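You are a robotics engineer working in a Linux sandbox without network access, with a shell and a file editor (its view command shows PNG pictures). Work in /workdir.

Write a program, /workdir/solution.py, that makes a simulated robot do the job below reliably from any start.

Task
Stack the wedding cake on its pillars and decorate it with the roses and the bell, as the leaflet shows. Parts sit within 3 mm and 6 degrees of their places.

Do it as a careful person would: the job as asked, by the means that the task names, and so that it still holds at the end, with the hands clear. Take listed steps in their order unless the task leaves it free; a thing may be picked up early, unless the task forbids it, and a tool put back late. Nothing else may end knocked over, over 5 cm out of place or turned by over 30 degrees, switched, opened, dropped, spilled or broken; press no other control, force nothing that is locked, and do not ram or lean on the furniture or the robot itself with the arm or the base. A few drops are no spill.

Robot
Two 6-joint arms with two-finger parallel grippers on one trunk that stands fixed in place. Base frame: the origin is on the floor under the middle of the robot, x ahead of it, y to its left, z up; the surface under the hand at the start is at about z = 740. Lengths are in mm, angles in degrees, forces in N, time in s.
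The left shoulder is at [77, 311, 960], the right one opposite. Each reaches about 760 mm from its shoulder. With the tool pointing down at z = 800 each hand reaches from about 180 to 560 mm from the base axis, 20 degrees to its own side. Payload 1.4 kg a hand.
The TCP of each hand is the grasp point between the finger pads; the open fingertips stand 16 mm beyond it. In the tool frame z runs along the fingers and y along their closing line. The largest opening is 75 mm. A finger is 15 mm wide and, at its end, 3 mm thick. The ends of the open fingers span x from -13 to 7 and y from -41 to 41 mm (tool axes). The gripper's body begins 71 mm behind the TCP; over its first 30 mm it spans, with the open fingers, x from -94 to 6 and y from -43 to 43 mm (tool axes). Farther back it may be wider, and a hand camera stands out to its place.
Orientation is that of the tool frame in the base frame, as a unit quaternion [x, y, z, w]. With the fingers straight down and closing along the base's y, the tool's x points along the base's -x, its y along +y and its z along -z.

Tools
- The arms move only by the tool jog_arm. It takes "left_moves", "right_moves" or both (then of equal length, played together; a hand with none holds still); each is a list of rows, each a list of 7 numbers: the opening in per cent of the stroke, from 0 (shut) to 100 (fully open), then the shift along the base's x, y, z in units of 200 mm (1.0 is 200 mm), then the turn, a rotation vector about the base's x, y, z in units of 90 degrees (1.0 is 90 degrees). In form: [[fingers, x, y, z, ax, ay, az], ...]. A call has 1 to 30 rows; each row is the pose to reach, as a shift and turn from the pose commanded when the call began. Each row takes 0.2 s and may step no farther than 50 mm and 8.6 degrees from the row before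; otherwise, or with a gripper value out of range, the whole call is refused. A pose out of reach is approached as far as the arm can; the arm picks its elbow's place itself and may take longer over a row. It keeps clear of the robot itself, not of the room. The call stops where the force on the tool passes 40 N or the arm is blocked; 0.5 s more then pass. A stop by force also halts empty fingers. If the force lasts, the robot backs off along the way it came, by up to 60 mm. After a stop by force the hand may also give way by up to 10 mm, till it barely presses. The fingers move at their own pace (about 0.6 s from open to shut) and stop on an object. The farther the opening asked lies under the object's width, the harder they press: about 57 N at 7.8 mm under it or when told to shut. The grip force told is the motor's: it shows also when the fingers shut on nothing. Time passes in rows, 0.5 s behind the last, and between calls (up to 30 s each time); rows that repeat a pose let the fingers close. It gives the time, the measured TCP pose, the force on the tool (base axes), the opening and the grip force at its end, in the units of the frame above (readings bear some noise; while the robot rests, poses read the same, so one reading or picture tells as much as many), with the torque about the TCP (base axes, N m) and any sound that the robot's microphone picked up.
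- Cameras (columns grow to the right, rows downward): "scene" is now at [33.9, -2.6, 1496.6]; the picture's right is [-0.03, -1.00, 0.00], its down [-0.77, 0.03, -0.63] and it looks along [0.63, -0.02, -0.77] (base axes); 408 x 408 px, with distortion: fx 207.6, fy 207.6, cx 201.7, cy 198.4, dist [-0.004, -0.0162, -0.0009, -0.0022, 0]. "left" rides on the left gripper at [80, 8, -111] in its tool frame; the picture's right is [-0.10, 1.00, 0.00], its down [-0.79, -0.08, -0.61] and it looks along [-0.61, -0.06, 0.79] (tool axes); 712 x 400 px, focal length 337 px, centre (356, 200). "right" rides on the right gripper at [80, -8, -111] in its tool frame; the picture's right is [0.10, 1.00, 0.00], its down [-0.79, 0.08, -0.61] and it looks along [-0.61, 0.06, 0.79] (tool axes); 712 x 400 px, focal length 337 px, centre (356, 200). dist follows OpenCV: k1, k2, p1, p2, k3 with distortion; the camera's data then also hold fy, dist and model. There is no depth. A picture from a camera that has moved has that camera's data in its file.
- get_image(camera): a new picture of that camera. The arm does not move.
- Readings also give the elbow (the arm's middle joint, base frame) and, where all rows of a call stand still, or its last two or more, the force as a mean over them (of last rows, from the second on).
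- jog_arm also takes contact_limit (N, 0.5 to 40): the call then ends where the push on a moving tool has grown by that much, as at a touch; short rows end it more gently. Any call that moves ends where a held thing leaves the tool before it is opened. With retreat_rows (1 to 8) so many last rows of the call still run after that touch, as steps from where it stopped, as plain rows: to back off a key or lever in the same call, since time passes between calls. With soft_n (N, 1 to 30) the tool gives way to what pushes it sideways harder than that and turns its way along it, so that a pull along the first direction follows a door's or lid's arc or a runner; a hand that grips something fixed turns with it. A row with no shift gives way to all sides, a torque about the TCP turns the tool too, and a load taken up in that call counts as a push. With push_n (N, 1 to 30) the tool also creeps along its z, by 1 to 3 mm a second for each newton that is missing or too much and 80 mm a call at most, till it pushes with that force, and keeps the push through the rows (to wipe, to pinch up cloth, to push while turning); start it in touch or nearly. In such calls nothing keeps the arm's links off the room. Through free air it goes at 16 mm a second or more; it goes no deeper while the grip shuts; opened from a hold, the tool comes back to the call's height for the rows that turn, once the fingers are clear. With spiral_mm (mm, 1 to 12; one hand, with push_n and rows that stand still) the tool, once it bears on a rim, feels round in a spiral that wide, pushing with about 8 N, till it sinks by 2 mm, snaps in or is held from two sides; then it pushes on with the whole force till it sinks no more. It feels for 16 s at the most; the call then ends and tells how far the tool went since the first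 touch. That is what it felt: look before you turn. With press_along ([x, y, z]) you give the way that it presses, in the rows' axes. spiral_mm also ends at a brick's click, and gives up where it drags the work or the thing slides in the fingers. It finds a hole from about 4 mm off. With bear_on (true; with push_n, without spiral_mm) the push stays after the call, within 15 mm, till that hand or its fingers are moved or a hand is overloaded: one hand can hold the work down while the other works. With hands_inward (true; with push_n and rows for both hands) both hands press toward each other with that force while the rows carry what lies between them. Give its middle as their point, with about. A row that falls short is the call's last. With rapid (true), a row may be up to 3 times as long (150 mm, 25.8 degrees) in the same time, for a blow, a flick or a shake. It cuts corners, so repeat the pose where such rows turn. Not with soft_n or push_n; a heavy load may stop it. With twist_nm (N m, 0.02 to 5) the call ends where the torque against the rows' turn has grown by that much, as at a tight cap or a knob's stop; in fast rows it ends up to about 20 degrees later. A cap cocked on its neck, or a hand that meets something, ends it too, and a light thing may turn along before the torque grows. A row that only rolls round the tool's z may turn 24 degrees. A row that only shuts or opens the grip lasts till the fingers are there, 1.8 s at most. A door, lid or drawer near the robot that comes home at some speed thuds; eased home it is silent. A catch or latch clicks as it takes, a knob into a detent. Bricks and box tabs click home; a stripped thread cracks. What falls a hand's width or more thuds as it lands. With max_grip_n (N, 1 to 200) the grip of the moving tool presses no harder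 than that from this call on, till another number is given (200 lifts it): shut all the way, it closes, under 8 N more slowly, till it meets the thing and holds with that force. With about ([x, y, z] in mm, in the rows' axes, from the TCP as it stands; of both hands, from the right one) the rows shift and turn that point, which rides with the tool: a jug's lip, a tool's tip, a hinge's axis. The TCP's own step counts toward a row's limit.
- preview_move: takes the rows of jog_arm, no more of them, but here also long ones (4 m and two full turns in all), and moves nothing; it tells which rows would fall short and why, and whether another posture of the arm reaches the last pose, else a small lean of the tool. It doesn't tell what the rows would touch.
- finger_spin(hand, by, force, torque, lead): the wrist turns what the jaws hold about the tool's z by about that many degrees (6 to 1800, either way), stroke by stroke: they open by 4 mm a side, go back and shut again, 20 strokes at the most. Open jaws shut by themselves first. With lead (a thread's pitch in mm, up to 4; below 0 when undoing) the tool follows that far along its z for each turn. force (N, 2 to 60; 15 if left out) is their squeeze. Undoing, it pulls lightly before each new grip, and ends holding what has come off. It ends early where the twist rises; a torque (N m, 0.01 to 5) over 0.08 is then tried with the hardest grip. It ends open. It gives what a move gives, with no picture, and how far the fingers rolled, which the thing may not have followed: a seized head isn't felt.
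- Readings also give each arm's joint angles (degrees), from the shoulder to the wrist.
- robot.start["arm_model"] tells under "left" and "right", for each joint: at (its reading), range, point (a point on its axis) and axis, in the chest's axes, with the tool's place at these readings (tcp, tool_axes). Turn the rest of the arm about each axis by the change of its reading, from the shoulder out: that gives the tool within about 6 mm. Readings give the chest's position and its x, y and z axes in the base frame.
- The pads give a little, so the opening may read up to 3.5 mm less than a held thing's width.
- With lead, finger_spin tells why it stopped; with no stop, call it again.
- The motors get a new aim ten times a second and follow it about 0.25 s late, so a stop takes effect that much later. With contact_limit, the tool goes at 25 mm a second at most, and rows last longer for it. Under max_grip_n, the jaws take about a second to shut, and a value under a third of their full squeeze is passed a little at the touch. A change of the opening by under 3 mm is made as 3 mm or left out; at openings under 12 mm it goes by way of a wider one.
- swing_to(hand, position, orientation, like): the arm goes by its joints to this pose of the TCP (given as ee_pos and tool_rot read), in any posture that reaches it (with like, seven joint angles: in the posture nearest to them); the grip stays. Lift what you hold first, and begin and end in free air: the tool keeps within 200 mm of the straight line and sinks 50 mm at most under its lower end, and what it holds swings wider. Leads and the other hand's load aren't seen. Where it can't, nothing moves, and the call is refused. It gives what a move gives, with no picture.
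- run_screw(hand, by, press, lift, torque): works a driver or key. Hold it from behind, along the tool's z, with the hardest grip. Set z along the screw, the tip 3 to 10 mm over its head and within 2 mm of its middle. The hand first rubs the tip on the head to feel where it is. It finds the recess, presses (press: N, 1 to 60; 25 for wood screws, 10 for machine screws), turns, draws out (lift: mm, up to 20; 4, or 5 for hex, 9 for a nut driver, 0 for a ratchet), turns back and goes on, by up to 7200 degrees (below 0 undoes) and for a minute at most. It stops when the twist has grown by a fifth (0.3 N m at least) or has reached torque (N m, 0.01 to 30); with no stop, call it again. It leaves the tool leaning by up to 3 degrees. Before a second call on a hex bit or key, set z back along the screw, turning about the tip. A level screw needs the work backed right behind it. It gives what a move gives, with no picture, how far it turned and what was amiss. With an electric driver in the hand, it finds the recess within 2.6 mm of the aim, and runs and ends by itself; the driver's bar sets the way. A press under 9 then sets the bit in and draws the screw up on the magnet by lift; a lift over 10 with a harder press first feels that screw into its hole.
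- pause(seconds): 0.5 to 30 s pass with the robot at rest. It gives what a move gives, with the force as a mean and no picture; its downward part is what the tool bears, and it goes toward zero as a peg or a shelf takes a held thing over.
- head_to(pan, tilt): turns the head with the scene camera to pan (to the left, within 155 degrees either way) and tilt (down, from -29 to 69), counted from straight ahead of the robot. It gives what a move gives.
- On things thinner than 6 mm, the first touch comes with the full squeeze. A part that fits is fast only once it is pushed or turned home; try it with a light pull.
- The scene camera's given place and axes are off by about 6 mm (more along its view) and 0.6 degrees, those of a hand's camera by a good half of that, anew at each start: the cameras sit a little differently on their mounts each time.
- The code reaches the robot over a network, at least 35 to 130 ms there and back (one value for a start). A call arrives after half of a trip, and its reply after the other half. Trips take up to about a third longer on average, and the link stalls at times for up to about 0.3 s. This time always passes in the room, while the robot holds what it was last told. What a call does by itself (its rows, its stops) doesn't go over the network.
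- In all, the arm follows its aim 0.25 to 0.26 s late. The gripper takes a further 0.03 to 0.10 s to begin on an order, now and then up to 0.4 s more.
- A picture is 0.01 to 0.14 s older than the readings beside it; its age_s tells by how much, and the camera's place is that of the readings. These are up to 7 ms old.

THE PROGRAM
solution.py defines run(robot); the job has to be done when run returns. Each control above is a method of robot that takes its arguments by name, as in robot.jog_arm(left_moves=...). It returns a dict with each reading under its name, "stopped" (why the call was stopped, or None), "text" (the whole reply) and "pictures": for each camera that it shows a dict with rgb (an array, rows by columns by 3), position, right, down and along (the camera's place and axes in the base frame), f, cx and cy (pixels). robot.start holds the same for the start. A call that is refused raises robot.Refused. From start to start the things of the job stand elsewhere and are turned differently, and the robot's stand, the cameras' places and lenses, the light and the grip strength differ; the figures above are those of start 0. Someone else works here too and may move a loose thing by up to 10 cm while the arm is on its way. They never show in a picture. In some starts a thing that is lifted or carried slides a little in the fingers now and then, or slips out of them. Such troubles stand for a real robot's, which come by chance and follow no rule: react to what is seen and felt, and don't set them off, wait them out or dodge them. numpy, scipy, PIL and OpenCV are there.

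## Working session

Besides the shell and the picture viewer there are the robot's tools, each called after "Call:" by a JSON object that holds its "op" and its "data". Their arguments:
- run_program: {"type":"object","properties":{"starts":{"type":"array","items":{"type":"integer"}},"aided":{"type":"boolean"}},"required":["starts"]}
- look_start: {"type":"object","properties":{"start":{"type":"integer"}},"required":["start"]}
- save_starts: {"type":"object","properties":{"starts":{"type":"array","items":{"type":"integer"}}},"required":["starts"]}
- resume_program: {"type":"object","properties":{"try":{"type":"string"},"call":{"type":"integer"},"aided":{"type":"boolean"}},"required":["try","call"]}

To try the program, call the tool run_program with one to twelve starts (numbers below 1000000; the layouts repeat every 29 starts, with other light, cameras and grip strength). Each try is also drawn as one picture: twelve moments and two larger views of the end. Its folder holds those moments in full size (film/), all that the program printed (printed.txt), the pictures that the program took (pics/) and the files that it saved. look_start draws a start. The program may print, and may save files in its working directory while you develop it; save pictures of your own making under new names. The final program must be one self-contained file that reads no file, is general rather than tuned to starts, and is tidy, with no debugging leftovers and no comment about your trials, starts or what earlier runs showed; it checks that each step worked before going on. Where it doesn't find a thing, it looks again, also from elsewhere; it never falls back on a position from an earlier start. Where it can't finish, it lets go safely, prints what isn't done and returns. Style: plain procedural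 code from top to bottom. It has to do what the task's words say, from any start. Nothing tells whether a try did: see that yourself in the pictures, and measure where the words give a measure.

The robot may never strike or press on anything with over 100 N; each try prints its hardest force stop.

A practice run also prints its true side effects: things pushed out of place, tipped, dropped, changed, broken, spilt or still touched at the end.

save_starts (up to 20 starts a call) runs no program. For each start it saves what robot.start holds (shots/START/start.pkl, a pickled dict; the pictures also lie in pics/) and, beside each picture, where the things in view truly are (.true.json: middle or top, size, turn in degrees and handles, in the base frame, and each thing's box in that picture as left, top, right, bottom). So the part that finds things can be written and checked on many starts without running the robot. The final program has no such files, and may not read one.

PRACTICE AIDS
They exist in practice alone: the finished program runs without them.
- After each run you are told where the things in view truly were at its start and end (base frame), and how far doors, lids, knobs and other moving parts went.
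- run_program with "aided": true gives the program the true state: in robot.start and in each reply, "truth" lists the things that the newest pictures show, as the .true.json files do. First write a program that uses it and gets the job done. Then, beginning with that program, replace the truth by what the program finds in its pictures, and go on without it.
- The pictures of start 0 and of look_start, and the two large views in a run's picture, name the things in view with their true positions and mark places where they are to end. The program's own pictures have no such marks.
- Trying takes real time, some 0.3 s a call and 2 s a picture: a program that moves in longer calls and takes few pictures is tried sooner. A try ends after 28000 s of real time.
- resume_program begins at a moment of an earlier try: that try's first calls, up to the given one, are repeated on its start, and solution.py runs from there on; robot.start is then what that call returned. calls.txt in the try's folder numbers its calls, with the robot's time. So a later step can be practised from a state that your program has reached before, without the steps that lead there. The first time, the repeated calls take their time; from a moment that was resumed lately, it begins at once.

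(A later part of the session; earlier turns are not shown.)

Call:
{"op": "run_program", "data": {"starts": [9,10,11,13,17,18]}}

```text
start 9: the program ran to its end; ended at 265 s after 145 calls; force stops 0; side effects: wc rose0 is still touched; picture: runs/046_start9/film.png
truly, at the start (base frame, mm): bottom tier middle [393.0, -56.0, 778.0], turned -100.0 degrees; middle tier middle [347.0, 203.0, 773.0], turned -85.0 degrees; top tier middle [353.0, -261.0, 768.0], turned -86.0 degrees; bell topper middle [501.0, -448.0, 778.0], turned -86.0 degrees; tall pillar middle [536.0, 306.0, 793.0], turned -75.0 degrees; short pillar middle [484.0, 292.0, 788.0], turned -75.0 degrees; tall pillar middle [550.0, 256.0, 793.0], turned -75.0 degrees; short pillar middle [498.0, 242.0, 788.0], turned -75.0 degrees; tall pillar middle [563.0, 206.0, 793.0], turned -75.0 degrees; short pillar middle [511.0, 192.0, 788.0], turned -75.0 degrees; tall pillar middle [577.0, 156.0, 793.0], turned -75.0 degrees; short pillar middle [525.0, 142.0, 788.0], turned -75.0 degrees; rose pick middle [552.0, -324.0, 770.0], turned -86.0 degrees; rose pick middle [497.0, -388.0, 770.0], turned -86.0 degrees; rose pick middle [487.0, -269.0, 770.0], turned -86.0 degrees; rose pick middle [557.0, -384.0, 770.0], turned -86.0 degrees
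truly, at the end (base frame, mm): bottom tier middle [393.0, -56.0, 778.0], turned -100.0 degrees; middle tier middle [347.0, 203.0, 773.0], turned -85.0 degrees; top tier middle [353.0, -261.0, 768.0], turned -86.0 degrees; bell topper middle [501.0, -448.0, 778.0], turned -86.0 degrees; tall pillar middle [366.0, -18.0, 820.0], turned -121.0 degrees; short pillar middle [484.0, 292.0, 788.0], turned -75.0 degrees; tall pillar middle [355.0, -83.0, 820.0], turned -122.0 degrees; short pillar middle [498.0, 242.0, 788.0], turned -75.0 degrees; tall pillar middle [430.0, -30.0, 820.0], turned -108.0 degrees; short pillar middle [511.0, 192.0, 788.0], turned -75.0 degrees; tall pillar middle [419.0, -93.0, 820.0], turned -107.0 degrees; short pillar middle [525.0, 142.0, 788.0], turned -75.0 degrees; rose pick middle [514.0, -303.0, 823.0], turned -85.0 degrees; rose pick middle [497.0, -388.0, 770.0], turned -86.0 degrees; rose pick middle [487.0, -269.0, 770.0], turned -86.0 degrees; rose pick middle [557.0, -384.0, 770.0], turned -86.0 degrees
Stopped, as the right arm cannot reach [238.  81. 920.]. Not done: roses, middle tier, short pillars, top tier, bell.

start 10: the program ran to its end; ended at 456 s after 222 calls; force stops 0; side effects: wc rose4 is still touched; picture: runs/046_start10/film.png
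truly, at the start (base frame, mm): bottom tier middle [463.0, -36.0, 778.0], turned -88.0 degrees; middle tier middle [338.0, 216.0, 773.0], turned -103.0 degrees; top tier middle [387.0, -247.0, 768.0], turned -92.0 degrees; bell topper middle [538.0, -451.0, 778.0], turned -78.0 degrees; tall pillar middle [534.0, 310.0, 793.0], turned -60.0 degrees; short pillar middle [488.0, 283.0, 788.0], turned -60.0 degrees; tall pillar middle [560.0, 265.0, 793.0], turned -60.0 degrees; short pillar middle [514.0, 238.0, 788.0], turned -60.0 degrees; tall pillar middle [586.0, 220.0, 793.0], turned -60.0 degrees; short pillar middle [540.0, 193.0, 788.0], turned -60.0 degrees; tall pillar middle [613.0, 176.0, 793.0], turned -60.0 degrees; short pillar middle [566.0, 148.0, 788.0], turned -60.0 degrees; rose pick middle [573.0, -322.0, 770.0], turned -78.0 degrees; rose pick middle [526.0, -393.0, 770.0], turned -78.0 degrees; rose pick middle [502.0, -275.0, 770.0], turned -78.0 degrees; rose pick middle [585.0, -381.0, 770.0], turned -78.0 degrees
truly, at the end (base frame, mm): bottom tier middle [463.0, -36.0, 778.0], turned -88.0 degrees; middle tier middle [338.0, 216.0, 773.0], turned -103.0 degrees; top tier middle [387.0, -247.0, 768.0], turned -92.0 degrees; bell topper middle [538.0, -452.0, 778.0], turned -78.0 degrees; tall pillar middle [430.0, -4.0, 820.0], turned -104.0 degrees; short pillar middle [488.0, 283.0, 788.0], turned -60.0 degrees; tall pillar middle [432.0, -69.0, 820.0], turned -115.0 degrees; short pillar middle [514.0, 238.0, 788.0], turned -60.0 degrees; tall pillar middle [495.0, -3.0, 820.0], turned -87.0 degrees; short pillar middle [540.0, 193.0, 788.0], turned -60.0 degrees; tall pillar middle [497.0, -67.0, 820.0], turned -88.0 degrees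; short pillar middle [566.0, 148.0, 788.0], turned -60.0 degrees; rose pick middle [447.0, 43.0, 817.0], turned -81.0 degrees; rose pick middle [525.0, -393.0, 770.0], turned -78.0 degrees; rose pick middle [500.0, -275.0, 770.0], turned -78.0 degrees; rose pick middle [584.0, -380.0, 770.0], turned -78.0 degrees
Stopped, as the bottom tier is not to be seen. Not done: roses, middle tier, short pillars, top tier, bell.

start 11: the program ran to its end; ended at 983 s after 526 calls; force stops 0; side effects: none; picture: runs/046_start11/film.png
truly, at the start (base frame, mm): bottom tier middle [467.0, -54.0, 778.0], turned -90.0 degrees; middle tier middle [308.0, 188.0, 773.0], turned -101.0 degrees; top tier middle [296.0, -276.0, 768.0], turned -91.0 degrees; bell topper middle [520.0, -462.0, 778.0], turned -72.0 degrees; tall pillar middle [541.0, 288.0, 793.0], turned -88.0 degrees; short pillar middle [487.0, 286.0, 788.0], turned -88.0 degrees; tall pillar middle [543.0, 236.0, 793.0], turned -88.0 degrees; short pillar middle [489.0, 234.0, 788.0], turned -88.0 degrees; tall pillar middle [545.0, 184.0, 793.0], turned -88.0 degrees; short pillar middle [491.0, 182.0, 788.0], turned -88.0 degrees; tall pillar middle [547.0, 132.0, 793.0], turned -88.0 degrees; short pillar middle [493.0, 130.0, 788.0], turned -88.0 degrees; rose pick middle [539.0, -329.0, 770.0], turned -72.0 degrees; rose pick middle [501.0, -405.0, 770.0], turned -72.0 degrees; rose pick middle [464.0, -290.0, 770.0], turned -72.0 degrees; rose pick middle [558.0, -386.0, 770.0], turned -72.0 degrees
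truly, at the end (base frame, mm): bottom tier middle [467.0, -54.0, 778.0], turned -90.0 degrees; middle tier middle [468.0, -53.0, 888.0], turned -91.0 degrees; top tier middle [467.0, -53.0, 967.0], turned -90.0 degrees; bell topper middle [466.0, -54.0, 1003.0], turned -21.0 degrees; tall pillar middle [435.0, -21.0, 820.0], turned -126.0 degrees; short pillar middle [446.0, -32.0, 919.0], turned -124.0 degrees; tall pillar middle [434.0, -86.0, 820.0], turned -105.0 degrees; short pillar middle [446.0, -74.0, 919.0], turned -120.0 degrees; short pillar middle [488.0, -32.0, 919.0], turned -108.0 degrees; tall pillar middle [500.0, -86.0, 820.0], turned -75.0 degrees; short pillar middle [488.0, -74.0, 919.0], turned -117.0 degrees; rose pick middle [453.0, 25.0, 817.0], turned -31.0 degrees; rose pick middle [413.0, -113.0, 817.0], turned -18.0 degrees; rose pick middle [390.0, -76.0, 817.0], turned -63.0 degrees; rose pick middle [390.0, -32.0, 817.0], turned -23.0 degrees; rose pick middle [413.0, 6.0, 817.0], turned -95.0 degrees

start 13: the program ran to its end; ended at 886 s after 455 calls; force stops 0; side effects: none; picture: runs/046_start13/film.png
truly, at the start (base frame, mm): bottom tier middle [471.0, -42.0, 778.0], turned -93.0 degrees; middle tier middle [331.0, 224.0, 773.0], turned -94.0 degrees; top tier middle [381.0, -277.0, 768.0], turned -88.0 degrees; bell topper middle [476.0, -409.0, 778.0], turned -91.0 degrees; tall pillar middle [556.0, 339.0, 793.0], turned -84.0 degrees; short pillar middle [502.0, 333.0, 788.0], turned -84.0 degrees; tall pillar middle [561.0, 287.0, 793.0], turned -84.0 degrees; short pillar middle [508.0, 281.0, 788.0], turned -84.0 degrees; tall pillar middle [567.0, 235.0, 793.0], turned -84.0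 degrees; short pillar middle [513.0, 229.0, 788.0], turned -84.0 degrees; tall pillar middle [572.0, 183.0, 793.0], turned -84.0 degrees; short pillar middle [519.0, 178.0, 788.0], turned -84.0 degrees; rose pick middle [477.0, -349.0, 770.0], turned -91.0 degrees; rose pick middle [537.0, -351.0, 770.0], turned -91.0 degrees; rose pick middle [478.0, -289.0, 770.0], turned -91.0 degrees; rose rack middle [508.0, -320.0, 755.0], turned -91.0 degrees
truly, at the end (base frame, mm): bottom tier middle [471.0, -42.0, 778.0], turned -93.0 degrees; middle tier middle [471.0, -41.0, 888.0], turned -93.0 degrees; top tier middle [471.0, -41.0, 967.0], turned -92.0 degrees; bell topper middle [471.0, -41.0, 1003.0], turned -45.0 degrees; tall pillar middle [440.0, -8.0, 820.0], turned -131.0 degrees; short pillar middle [451.0, -19.0, 919.0], turned -129.0 degrees; tall pillar middle [437.0, -73.0, 820.0], turned -104.0 degrees; short pillar middle [449.0, -61.0, 919.0], turned -122.0 degrees; short pillar middle [493.0, -21.0, 919.0], turned -110.0 degrees; tall pillar middle [502.0, -76.0, 820.0], turned -77.0 degrees; short pillar middle [492.0, -63.0, 919.0], turned -108.0 degrees; rose pick middle [461.0, 37.0, 817.0], turned -53.0 degrees; rose pick middle [414.0, -99.0, 817.0], turned -43.0 degrees; rose pick middle [393.0, -60.0, 817.0], turned -101.0 degrees; rose pick middle [396.0, -17.0, 817.0], turned -57.0 degrees; rose pick middle [420.0, 19.0, 817.0], turned -119.0 degrees

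start 17: the program ran to its end; ended at 123 s after 63 calls; force stops 0; side effects: wc tall0 is still touched; picture: runs/046_start17/film.png
truly, at the start (base frame, mm): bottom tier middle [471.0, -52.0, 778.0], turned -103.0 degrees; middle tier middle [398.0, 191.0, 773.0], turned -91.0 degrees; top tier middle [313.0, -268.0, 768.0], turned -93.0 degrees; bell topper middle [462.0, -458.0, 778.0], turned -95.0 degrees; tall pillar middle [652.0, 292.0, 793.0], turned -102.0 degrees; short pillar middle [599.0, 304.0, 788.0], turned -102.0 degrees; tall pillar middle [641.0, 241.0, 793.0], turned -102.0 degrees; short pillar middle [588.0, 253.0, 788.0], turned -102.0 degrees; tall pillar middle [630.0, 191.0, 793.0], turned -102.0 degrees; short pillar middle [577.0, 202.0, 788.0], turned -102.0 degrees; tall pillar middle [619.0, 140.0, 793.0], turned -102.0 degrees; short pillar middle [566.0, 151.0, 788.0], turned -102.0 degrees; rose pick middle [532.0, -343.0, 770.0], turned -95.0 degrees; rose pick middle [467.0, -398.0, 770.0], turned -95.0 degrees; rose pick middle [527.0, -403.0, 770.0], turned -95.0 degrees; rose pick middle [473.0, -338.0, 770.0], turned -95.0 degrees
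truly, at the end (base frame, mm): bottom tier middle [471.0, -52.0, 778.0], turned -103.0 degrees; middle tier middle [398.0, 191.0, 773.0], turned -91.0 degrees; top tier middle [313.0, -268.0, 768.0], turned -93.0 degrees; bell topper middle [462.0, -458.0, 778.0], turned -95.0 degrees; tall pillar middle [289.0, 375.0, 981.0], turned -123.0 degrees; short pillar middle [598.0, 304.0, 788.0], turned -102.0 degrees; tall pillar middle [640.0, 242.0, 793.0], turned -102.0 degrees; short pillar middle [587.0, 253.0, 788.0], turned -102.0 degrees; tall pillar middle [629.0, 191.0, 793.0], turned -102.0 degrees; short pillar middle [577.0, 202.0, 788.0], turned -102.0 degrees; tall pillar middle [619.0, 140.0, 793.0], turned -102.0 degrees; short pillar middle [566.0, 151.0, 788.0], turned -102.0 degrees; rose pick middle [532.0, -343.0, 770.0], turned -95.0 degrees; rose pick middle [467.0, -398.0, 770.0], turned -95.0 degrees; rose pick middle [478.0, -278.0, 770.0], turned -95.0 degrees; rose pick middle [527.0, -403.0, 770.0], turned -95.0 degrees
Stopped, as the tall pillar did not go in. Not done: tall pillars, roses, middle tier, short pillars, top tier, bell.

start 18: the program ran to its end; ended at 893 s after 464 calls; force stops 0; side effects: none; picture: runs/046_start18/film.png
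truly, at the start (base frame, mm): bottom tier middle [394.0, -63.0, 778.0], turned -91.0 degrees; middle tier middle [342.0, 216.0, 773.0], turned -57.0 degrees; top tier middle [340.0, -280.0, 768.0], turned -106.0 degrees; bell topper middle [503.0, -454.0, 778.0], turned -72.0 degrees; tall pillar middle [633.0, 268.0, 793.0], turned -71.0 degrees; short pillar middle [582.0, 250.0, 788.0], turned -71.0 degrees; tall pillar middle [651.0, 219.0, 793.0], turned -71.0 degrees; short pillar middle [600.0, 201.0, 788.0], turned -71.0 degrees; tall pillar middle [668.0, 170.0, 793.0], turned -71.0 degrees; short pillar middle [617.0, 152.0, 788.0], turned -71.0 degrees; tall pillar middle [685.0, 121.0, 793.0], turned -71.0 degrees; short pillar middle [634.0, 103.0, 788.0], turned -71.0 degrees; rose pick middle [485.0, -397.0, 770.0], turned -72.0 degrees; rose pick middle [449.0, -283.0, 770.0], turned -72.0 degrees; rose pick middle [542.0, -379.0, 770.0], turned -72.0 degrees; rose pick middle [506.0, -265.0, 770.0], turned -72.0 degrees
truly, at the end (base frame, mm): bottom tier middle [394.0, -63.0, 778.0], turned -91.0 degrees; middle tier middle [395.0, -63.0, 888.0], turned -92.0 degrees; top tier middle [396.0, -63.0, 967.0], turned -92.0 degrees; bell topper middle [396.0, -63.0, 1003.0], turned -16.0 degrees; tall pillar middle [362.0, -29.0, 820.0], turned -106.0 degrees; short pillar middle [375.0, -41.0, 919.0], turned -113.0 degrees; short pillar middle [417.0, -42.0, 919.0], turned -109.0 degrees; tall pillar middle [361.0, -94.0, 820.0], turned -106.0 degrees; short pillar middle [374.0, -84.0, 919.0], turned -107.0 degrees; tall pillar middle [426.0, -96.0, 820.0], turned -114.0 degrees; short pillar middle [416.0, -85.0, 919.0], turned -100.0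 degrees; rose pick middle [382.0, 17.0, 817.0], turned -25.0 degrees; rose pick middle [339.0, -121.0, 817.0], turned -12.0 degrees; rose pick middle [316.0, -83.0, 817.0], turned -71.0 degrees; rose pick middle [317.0, -39.0, 817.0], turned -29.0 degrees; rose pick middle [341.0, -3.0, 817.0], turned 79.0 degrees
```

```bash
cd /workdir; ls; ls dev; wc -l dev/*.py; ls runs | tail -20
```

```text
dev
pics
runs
shots
solution.py
start0
tmp
an_back.py
an_cal.py
an_cal2.py
an_n.py
an_ramp.py
an_tip.py
cal.py
core.py
dbg.py
geo.py
ld.py
lib0.py
lib1.py
main.py
mk.sh
mont.py
parts.py
peg.py
scene.py
tier.py
top.py
views.py
vis.py
zoom.py
   34 dev/an_back.py
   67 dev/an_cal.py
   39 dev/an_cal2.py
   22 dev/an_n.py
   12 dev/an_ramp.py
   42 dev/an_tip.py
   49 dev/cal.py
  349 dev/core.py
   72 dev/dbg.py
   42 dev/geo.py
    6 dev/ld.py
   32 dev/lib0.py
   73 dev/lib1.py
   65 dev/main.py
   14 dev/mont.py
  185 dev/parts.py
  359 dev/peg.py
   54 dev/scene.py
  150 dev/tier.py
  132 dev/top.py
   15 dev/views.py
   43 dev/vis.py
   13 dev/zoom.py
 1869 total
035_start0
036_start0
037_start0
038_start2
039_start2
040_start2
041_start2
042_start2
043_start2
044_start1
044_start10
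044_start3
044_start9
045_start3
046_start10
046_start11
046_start13
046_start17
046_start18
046_start9
```

```bash
cd /workdir; cat dev/core.py
```

```text
import cv2
import numpy as np
from scipy.optimize import least_squares, minimize
from scipy.spatial.transform import Rotation

TABLE = 740.0
UP = np.array([0.0, 0.0, 1.0])
JOINTS = [0, 1, 3, 4, 5, 6]
FRICTION = np.radians([0.19, 0.34, 0.3, 0.28, 0.22, 0.2])
BACKLASH = 0.11
STIFFNESS = np.array([80.0, 80, 80, 10, 10, 10])
FINGER_TIP = np.array([5.8, 39.2, 14.6])
BOTTOM_TOP = 816.5
PILLAR_HOLES = [(32.5, 32.5), (32.5, -32.5), (-32.5, -32.5), (-32.5, 32.5)]
ROSE_HOLES = [(-80 * np.cos(a), 80 * np.sin(a)) for a in np.radians([80, 48, 16, -16, -48, -80])]
BOTTOM_HOLES = np.array([(x, y, 0.0) for x, y in PILLAR_HOLES + ROSE_HOLES])
MIDDLE_HOLES = np.array([(x * 21.2 / 32.5, y * 21.2 / 32.5, 0.0) for x, y in PILLAR_HOLES])


class Failed(Exception):
    """A step could not be done."""


def turn(vector):
    return cv2.Rodrigues(np.asarray(vector, float))[0]


def turn_of(matrix):
    return Rotation.from_matrix(matrix).as_rotvec()


def spin(degrees):
    return turn([0, 0, np.radians(degrees)])


def tidy(matrix):
    u, _, vt = np.linalg.svd(matrix)
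    return u @ vt


def attitude(heading, pitch, roll=0.0):
    """Tool axes: fingers down, swung forward by pitch, rolled about themselves, facing heading."""
    return spin(heading) @ turn([0, np.radians(180 - pitch), 0]) @ spin(roll)


def norm(vector):
    return float(np.linalg.norm(vector))


# ---------------------------------------------------------------- arm model

def new_arm(robot, side, world):
    model = robot.start["arm_model"][side]
    chest = np.array(robot.start["chest position"], float)
    axes = np.array(model["axis"])[JOINTS]
    s = 1 if side == "left" else -1
    arm = {
        "robot": robot, "world": world, "side": side, "sign": s,
        "zero": np.radians(np.array(model["at"])[JOINTS]),
        "range": np.radians(np.array(model["range"])[JOINTS]),
        "points": np.array(model["point"])[JOINTS] + chest,
        "axes": axes / np.linalg.norm(axes, axis=1)[:, None],
        "tcp": np.array(model["tcp"]) + chest,
        "tool": tidy(np.array(model["tool_axes"]).T),
        "mount": np.array([80.5, 7.9 * s, -111.1]),
        "mount_axes": tidy(np.array([[-0.0975 * s, -0.787, -0.609], [0.995, -0.0768 * s, -0.0597 * s], [0, -0.612, 0.791]])),
        "lens": np.array([80.5, 7.9 * s, -111.1]),
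        "errors": np.r_[np.zeros(6), 0, 0.05, 0, 0.45, 0.6, 0.4, BACKLASH, np.zeros(3)],
        "q": np.zeros(6), "slack": 0.0, "opening": 75.0, "sag": np.zeros(3), "push": np.zeros(6), "depth": 0.0,
        "load": np.zeros((0, 4)), "white": np.ones(3, np.float32),
    }
    take_reading(arm, robot.start)
    arm["aim"] = arm["read"]
    return arm


def take_reading(arm, reply):
    side = arm["side"]
    arm["read"] = (np.array(reply[side + "_ee_pos"], float), Rotation.from_quat(reply[side + "_tool_rot"]).as_matrix())
    rounded = np.radians(np.array(reply[side + "_joint angles"])[JOINTS])
    q = solve(arm, *arm["read"], rounded, margin=-9)
    q = rounded if q is None else q
    arm["slack"] = float(np.clip(arm["slack"] + np.degrees(q[0] - arm["q"][0]) / arm["errors"][12], -1, 1))
    arm["q"] = q
    arm["width"] = reply[side + "_width"]
    arm["force"] = np.array(reply[side + "_force"], float)


def chain(arm, q):
    """Tool place and axes, and each joint's axis and point, at joint angles q."""
    rot, shift, axes, points = np.eye(3), np.zeros(3), [], []
    for axis, point, angle in zip(arm["axes"], arm["points"], q - arm["zero"]):
        axes.append(rot @ axis)
        points.append(rot @ point + shift)
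        step = turn(axis * angle)
        shift = rot @ (point - step @ point) + shift
        rot = rot @ step
    return rot @ arm["tcp"] + shift, rot @ arm["tool"], np.array(axes), np.array(points)


def solve(arm, place, rot, start=None, margin=2.5):
    """Joint angles for a tool pose, or None where it is out of reach."""
    q = (arm["q"] if start is None else start).copy()
    low, high = arm["range"][:, 0] + np.radians(margin), arm["range"][:, 1] - np.radians(margin)
    for _ in range(50):
        p, r, axes, points = chain(arm, q)
        miss = np.r_[place - p, 200 * turn_of(rot @ r.T)]
        if norm(miss) < 0.05:
            return q
        jac = np.vstack([np.cross(axes, p - points).T, 200 * axes.T])
        step = np.linalg.solve(jac.T @ jac + 25 * np.eye(6), jac.T @ miss)
        q = np.clip(q + step * min(1, 0.4 / np.abs(step).max()), low, high)
    return None


def effort(arm, q):
    """The joints' torques (N m) for the force and the moment (N mm) with which the tool is meant to push."""
    p, _, axes, points = chain(arm, q)
    return (np.cross(axes, p - points) @ arm["push"][:3] + axes @ arm["push"][3:]) / 1000


def error_terms(arm, q):
    """How the joints' offsets, their flex under load and the first joint's backlash shift and turn the tool."""
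    p, r, axes, points = chain(arm, q)
    masses = [(1.5, (points[1] + points[2]) / 2), (1.0, (points[2] + points[3]) / 2),
              (0.45, points[4]), (0.4, points[5]), (0.75, p + r @ [-35, 0, -95])]
    torque = np.array([sum(axes[i] @ np.cross(at - points[i], -0.00981 * kg * UP) for kg, at in masses[max(i - 1, 0):])
                       for i in range(6)])
    jac = np.radians(np.vstack([np.cross(axes, p - points).T, axes.T]))
    return np.c_[jac, jac * (torque - effort(arm, q)), -jac[:, 0] * arm["slack"]]


def true_pose(arm, read=None, terms=None, errors=None):
    place, rot = arm["read"] if read is None else read
    terms = error_terms(arm, arm["q"]) if terms is None else terms
    off = terms @ (arm["errors"] if errors is None else errors)[:13]
    return place + off[:3], turn(off[3:]) @ rot


def to_reading(arm, place, rot):
    """The reading, and its joint angles, at which the tool truly has this pose."""
    q = solve(arm, place, rot, margin=0)
    if q is None:
        return None
    off = error_terms(arm, q) @ arm["errors"][:13]
    place, rot = place - off[:3], turn(-off[3:]) @ rot
    q = solve(arm, place, rot, q)
    return None if q is None else (place, rot, q)


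# ---------------------------------------------------------------- moving

def play_together(arms, paths, **options):
    """Send each tool through its poses, one a row. Returns why they stopped, or None."""
    for first in range(0, len(paths[0]), 30):
        parts = [path[first:first + 30] for path in paths]
        moves = {}
        for arm, part in zip(arms, parts):
            place, rot = arm["aim"]
            rows = [[arm["opening"] / 0.75, *((p - place) / 200), *(turn_of(r @ rot.T) / (np.pi / 2))] for p, r in part]
            moves[arm["side"] + "_moves"] = np.array(rows).tolist()
        reply = arms[0]["robot"].jog_arm(**moves, **options)
        for arm, part in zip(arms, parts):
            take_reading(arm, reply)
            arm["aim"] = part[-1]
        if reply["stopped"] or any(norm(arm["aim"][0] - arm["read"][0]) > 40 + 10 * norm(arm["push"][:3]) for arm in arms):
            for arm in arms:
                arm["aim"] = arm["read"]
            return reply["stopped"] or "fell short"
    return None


def play(arm, poses, **options):
    return play_together([arm], [poses], **options)


def line(start, end, step):
    (p0, r0), (p1, r1) = start, end
    swing = turn_of(r1 @ r0.T)
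    count = int(max(1, np.ceil(norm(p1 - p0) / step), np.ceil(np.degrees(norm(swing)) / min(7, step / 2))))
    return [(p0 + (p1 - p0) * k / count, turn(swing * k / count) @ r0) for k in range(1, count + 1)]


def route(arm, goal, extra):
    """Joint angles on the way to goal that keep extra above the higher end for most of the way."""
    ends, way = [chain(arm, q)[0][2] for q in (arm["q"], goal)], []
    wait = min(0.25, extra / 100)
    for share in np.linspace(0, 1, 61)[1:-1]:
        q = arm["q"] + (goal - arm["q"]) * np.sin(np.clip((share - wait) / (1 - 2 * wait), 0, 1) * np.pi / 2) ** 2
        place, rot = chain(arm, q)[:2]
        rise = np.interp(share, [0, 0.3, 0.7, 1], [ends[0], max(ends) + extra, max(ends) + extra, ends[1]]) - place[2]
        lifted = (solve(arm, place + lift * UP, rot, q) for lift in np.arange(rise, 0, -8))
        way.append(next((found for found in lifted if found is not None), q))
    return way + [goal]


def travel(arm, place, rot):
    """Move by the joints to a true pose, over whatever stands in the way."""
    goal = to_reading(arm, np.asarray(place, float), rot)
    if goal is None:
        raise Failed("the %s arm cannot reach %s" % (arm["side"], np.round(place)))
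    posts, ways = posts_of(arm["world"]), []
    enough = min([16] + [clearance(arm, q, arm["opening"], posts) for q in (arm["q"], goal[2])]) - 1
    for extra in (0, 12, 30, 60):
        way = route(arm, goal[2], extra)
        ways.append((min(clearance(arm, q, arm["opening"], posts) for q in way), way))
        if ways[-1][0] > enough:
            break
    if max(w[0] for w in ways) < min(enough, 8): print("route", [round(w[0]) for w in ways], round(enough))  #D
    poses = [arm["aim"]]
    for share, q in zip(np.linspace(0, 1, 60), max(ways, key=lambda item: item[0])[1]):
        place, rot = chain(arm, q)[:2]
        step = min(36, 10 + 120 * share, 130 - 120 * share)
        if share == 1 or norm(place - poses[-1][0]) > step or np.degrees(norm(turn_of(rot @ poses[-1][1].T))) > 5:
            poses += line(poses[-1], (place, rot), 48)
    return play(arm, poses[1:] + poses[-1:] * 5)


def guided(arm, poses, pushes=None):
    """Aims that bring the tool through true poses in spite of the joints' friction, pushing at each as told."""
    last, aims = arm["q"], []
    for (place, rot), arm["push"] in zip(poses, pushes or [np.zeros(6)] * len(poses)):
        goal = to_reading(arm, place, rot)
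        if goal is None:
            raise Failed("the %s arm cannot reach %s" % (arm["side"], np.round(place)))
        q = goal[2]
        way = np.clip((q - last) / np.radians(0.02) + (q - arm["q"]) / np.radians(5), -1, 1)
        lead = FRICTION * way + effort(arm, q) / STIFFNESS
        lead[0] += np.radians(arm["errors"][12]) * (way[0] - arm["slack"])
        last = q
        aims += line(aims[-1] if aims else arm["aim"], chain(arm, q + lead)[:2], 45)
    return aims + aims[-1:]


def glide(arm, *stops, step=12.0, learn=0.6):
    """Straight, exact moves through true poses. Returns what is left of the way, and allows for that share of it from now on."""
    poses = [true_pose(arm)]
    for stop in stops:
        poses += line(poses[-1], stop, step)
    stopped = play(arm, guided(arm, [(place + arm["sag"], rot) for place, rot in poses[1:]]))
    place, rot = true_pose(arm)
    left = stops[-1][0] - place + (stops[-1][1] - rot) @ [15, 0, 50]
    if not stopped:
        arm["sag"] = np.clip(arm["sag"] + learn * left * [1, 1, 0.5], -5, 5)
    return left


def set_fingers(arm, opening, rows=3, **options):
    arm["opening"] = opening
    return play(arm, [arm["aim"]] * rows, **options)


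# ---------------------------------------------------------------- cameras

def look(arm):
    """A picture of the hand's camera with the true poses of tool and camera."""
    picture = arm["robot"].get_image(camera=arm["side"])["pictures"][arm["side"]]
    rot = tidy(np.c_[picture["right"], picture["down"], picture["along"]]) @ arm["mount_axes"].T
    view = {"rgb": picture["rgb"].astype(np.float32), "f": picture["f"], "white": arm["white"],
            "middle": np.array([picture["cx"], picture["cy"]]) - 0.5,
            "read": (picture["position"] - rot @ arm["mount"], rot), "terms": error_terms(arm, arm["q"])}
    return placed(arm, view, arm["errors"])


def placed(arm, view, errors):
    place, rot = true_pose(arm, view["read"], view["terms"], errors)
    return dict(view, tool=(place, rot), at=place + rot @ arm["lens"], axes=rot @ arm["mount_axes"] @ turn(np.radians(errors[13:])))


def project(view, points):
    local = (np.asarray(points, float) - view["at"]) @ view["axes"]
    return local[..., :2] / local[..., 2:] * view["f"] + view["middle"]


def rays(view, pixels):
    flat = (np.asarray(pixels, float) - view["middle"]) / view["f"]
    return np.concatenate([flat, np.ones_like(flat[..., :1])], axis=-1) @ view["axes"].T


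def on_level(view, pixels, height):
    ray = rays(view, pixels)
    return view["at"] + ray * (height - view["at"][2]) / ray[..., 2:]


def dark_spots(view):
    """Middles of small dark spots on an even, bright ground."""
    grey = view["rgb"].mean(2)
    ground = cv2.morphologyEx(cv2.GaussianBlur(grey, (0, 0), 1), cv2.MORPH_CLOSE, np.ones((33, 33)))
    count, labels, boxes, _ = cv2.connectedComponentsWithStats((grey < 0.72 * ground).astype(np.uint8))
    spots = []
    for i in range(1, count):
        x, y, w, h, area = boxes[i]
        if area < max(10, 0.55 * w * h) or max(w, h) > 32 or min(x, y) < 5 or x + w + 5 > grey.shape[1] or y + h + 5 > grey.shape[0]:
            continue
        window = np.s_[y - 5:y + h + 5, x - 5:x + w + 5]
        spot = (labels[window] == i).astype(np.uint8)
        ring = grey[window][cv2.dilate(spot, np.ones((9, 9))) > cv2.dilate(spot, np.ones((5, 5)))]
        if ring.mean() < 110 or ring.std() > 0.06 * ring.mean():
            continue
        weight = np.clip((0.85 - grey[window] / ring.mean()) / 0.25, 0, 1) * cv2.dilate(spot, np.ones((5, 5)))
        moments = cv2.moments(weight.astype(np.float32))
        if moments["m00"] > 6:
            spots.append((x - 5 + moments["m10"] / moments["m00"], y - 5 + moments["m01"] / moments["m00"]))
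    return np.array(spots).reshape(-1, 2)


def match(found, pattern, near, yaw, reach, swing, slack=3.5):
    """Pair found points (x, y) with a rigid pattern lying near the given place and yaw. Returns the pairs' indices."""
    found, pattern = found[:, 0] + 1j * found[:, 1], pattern[:, 0] + 1j * pattern[:, 1]
    expected = np.exp(1j * np.radians(yaw))
    guesses = [(i, a, expected) for i in range(len(found)) for a in range(len(pattern))]
    guesses += [(i, a, (found[j] - found[i]) / (pattern[b] - pattern[a])) for i, a, _ in guesses
                for j in range(i) for b in range(len(pattern)) if b != a]
    best, best_score = np.zeros((2, 0), int), 0
    for i, a, factor in guesses:
        middle = found[i] - factor * pattern[a]
        away, turned = abs(middle - complex(*near[:2])), abs(np.angle(factor / expected, deg=True))
        if abs(abs(factor) - 1) > 0.1 or away > reach or turned > swing:
            continue
        gaps = np.abs(found[:, None] - middle - factor * pattern)
        score = np.clip(1.5 - gaps.min(0) / slack, 0, 1).sum() - 0.2 * (away / reach + turned / swing)
        if score > best_score:
            paired = np.nonzero(gaps.min(0) < 1.5 * slack)[0]
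            best, best_score = np.array([gaps.argmin(0)[paired], paired]), score
    return best


def finger_tips(bright):
    """Where the tips of the two open fingers show in a picture."""
    tips = []
    for left in (215, 395):
        window = bright[115:235, left:left + 105]
        _, labels = cv2.connectedComponents((window < np.percentile(window[-25:], 25) + 30).astype(np.uint8))
        rows, columns = np.nonzero(labels == np.bincount(labels[-1][labels[-1] > 0]).argmax())
        y, x = rows.min() + 115, int(round(columns[rows <= rows.min() + 1].mean())) + left
        patch = bright[y - 6:y + 12, x - 12:x + 13]
        level = (np.median(patch[:4]) + np.median(patch[10:14, 11:14])) / 2
        rows, columns = np.nonzero(cv2.resize(patch, None, fx=8, fy=8, interpolation=cv2.INTER_CUBIC) < level)
        tips.append(((columns[:1024].mean() + 0.5) / 8 + x - 12.5, (rows[:1024].mean() + 0.5) / 8 + y - 6.5))
    return np.array(tips)


def find_lens(arm, views):
    """The camera's place on the gripper, from where it sees the open fingertips."""
    tips = finger_tips(np.median([view["rgb"].max(2) for view in views], axis=0))
    lines = rays(dict(views[0], axes=arm["mount_axes"]), tips)
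    across = [np.eye(3) - np.outer(ray, ray) / (ray @ ray) for ray in lines]
    ends = [FINGER_TIP * [1, -1, 1], FINGER_TIP]
    arm["lens"] = np.linalg.solve(across[0] + across[1], across[0] @ ends[0] + across[1] @ ends[1])
```

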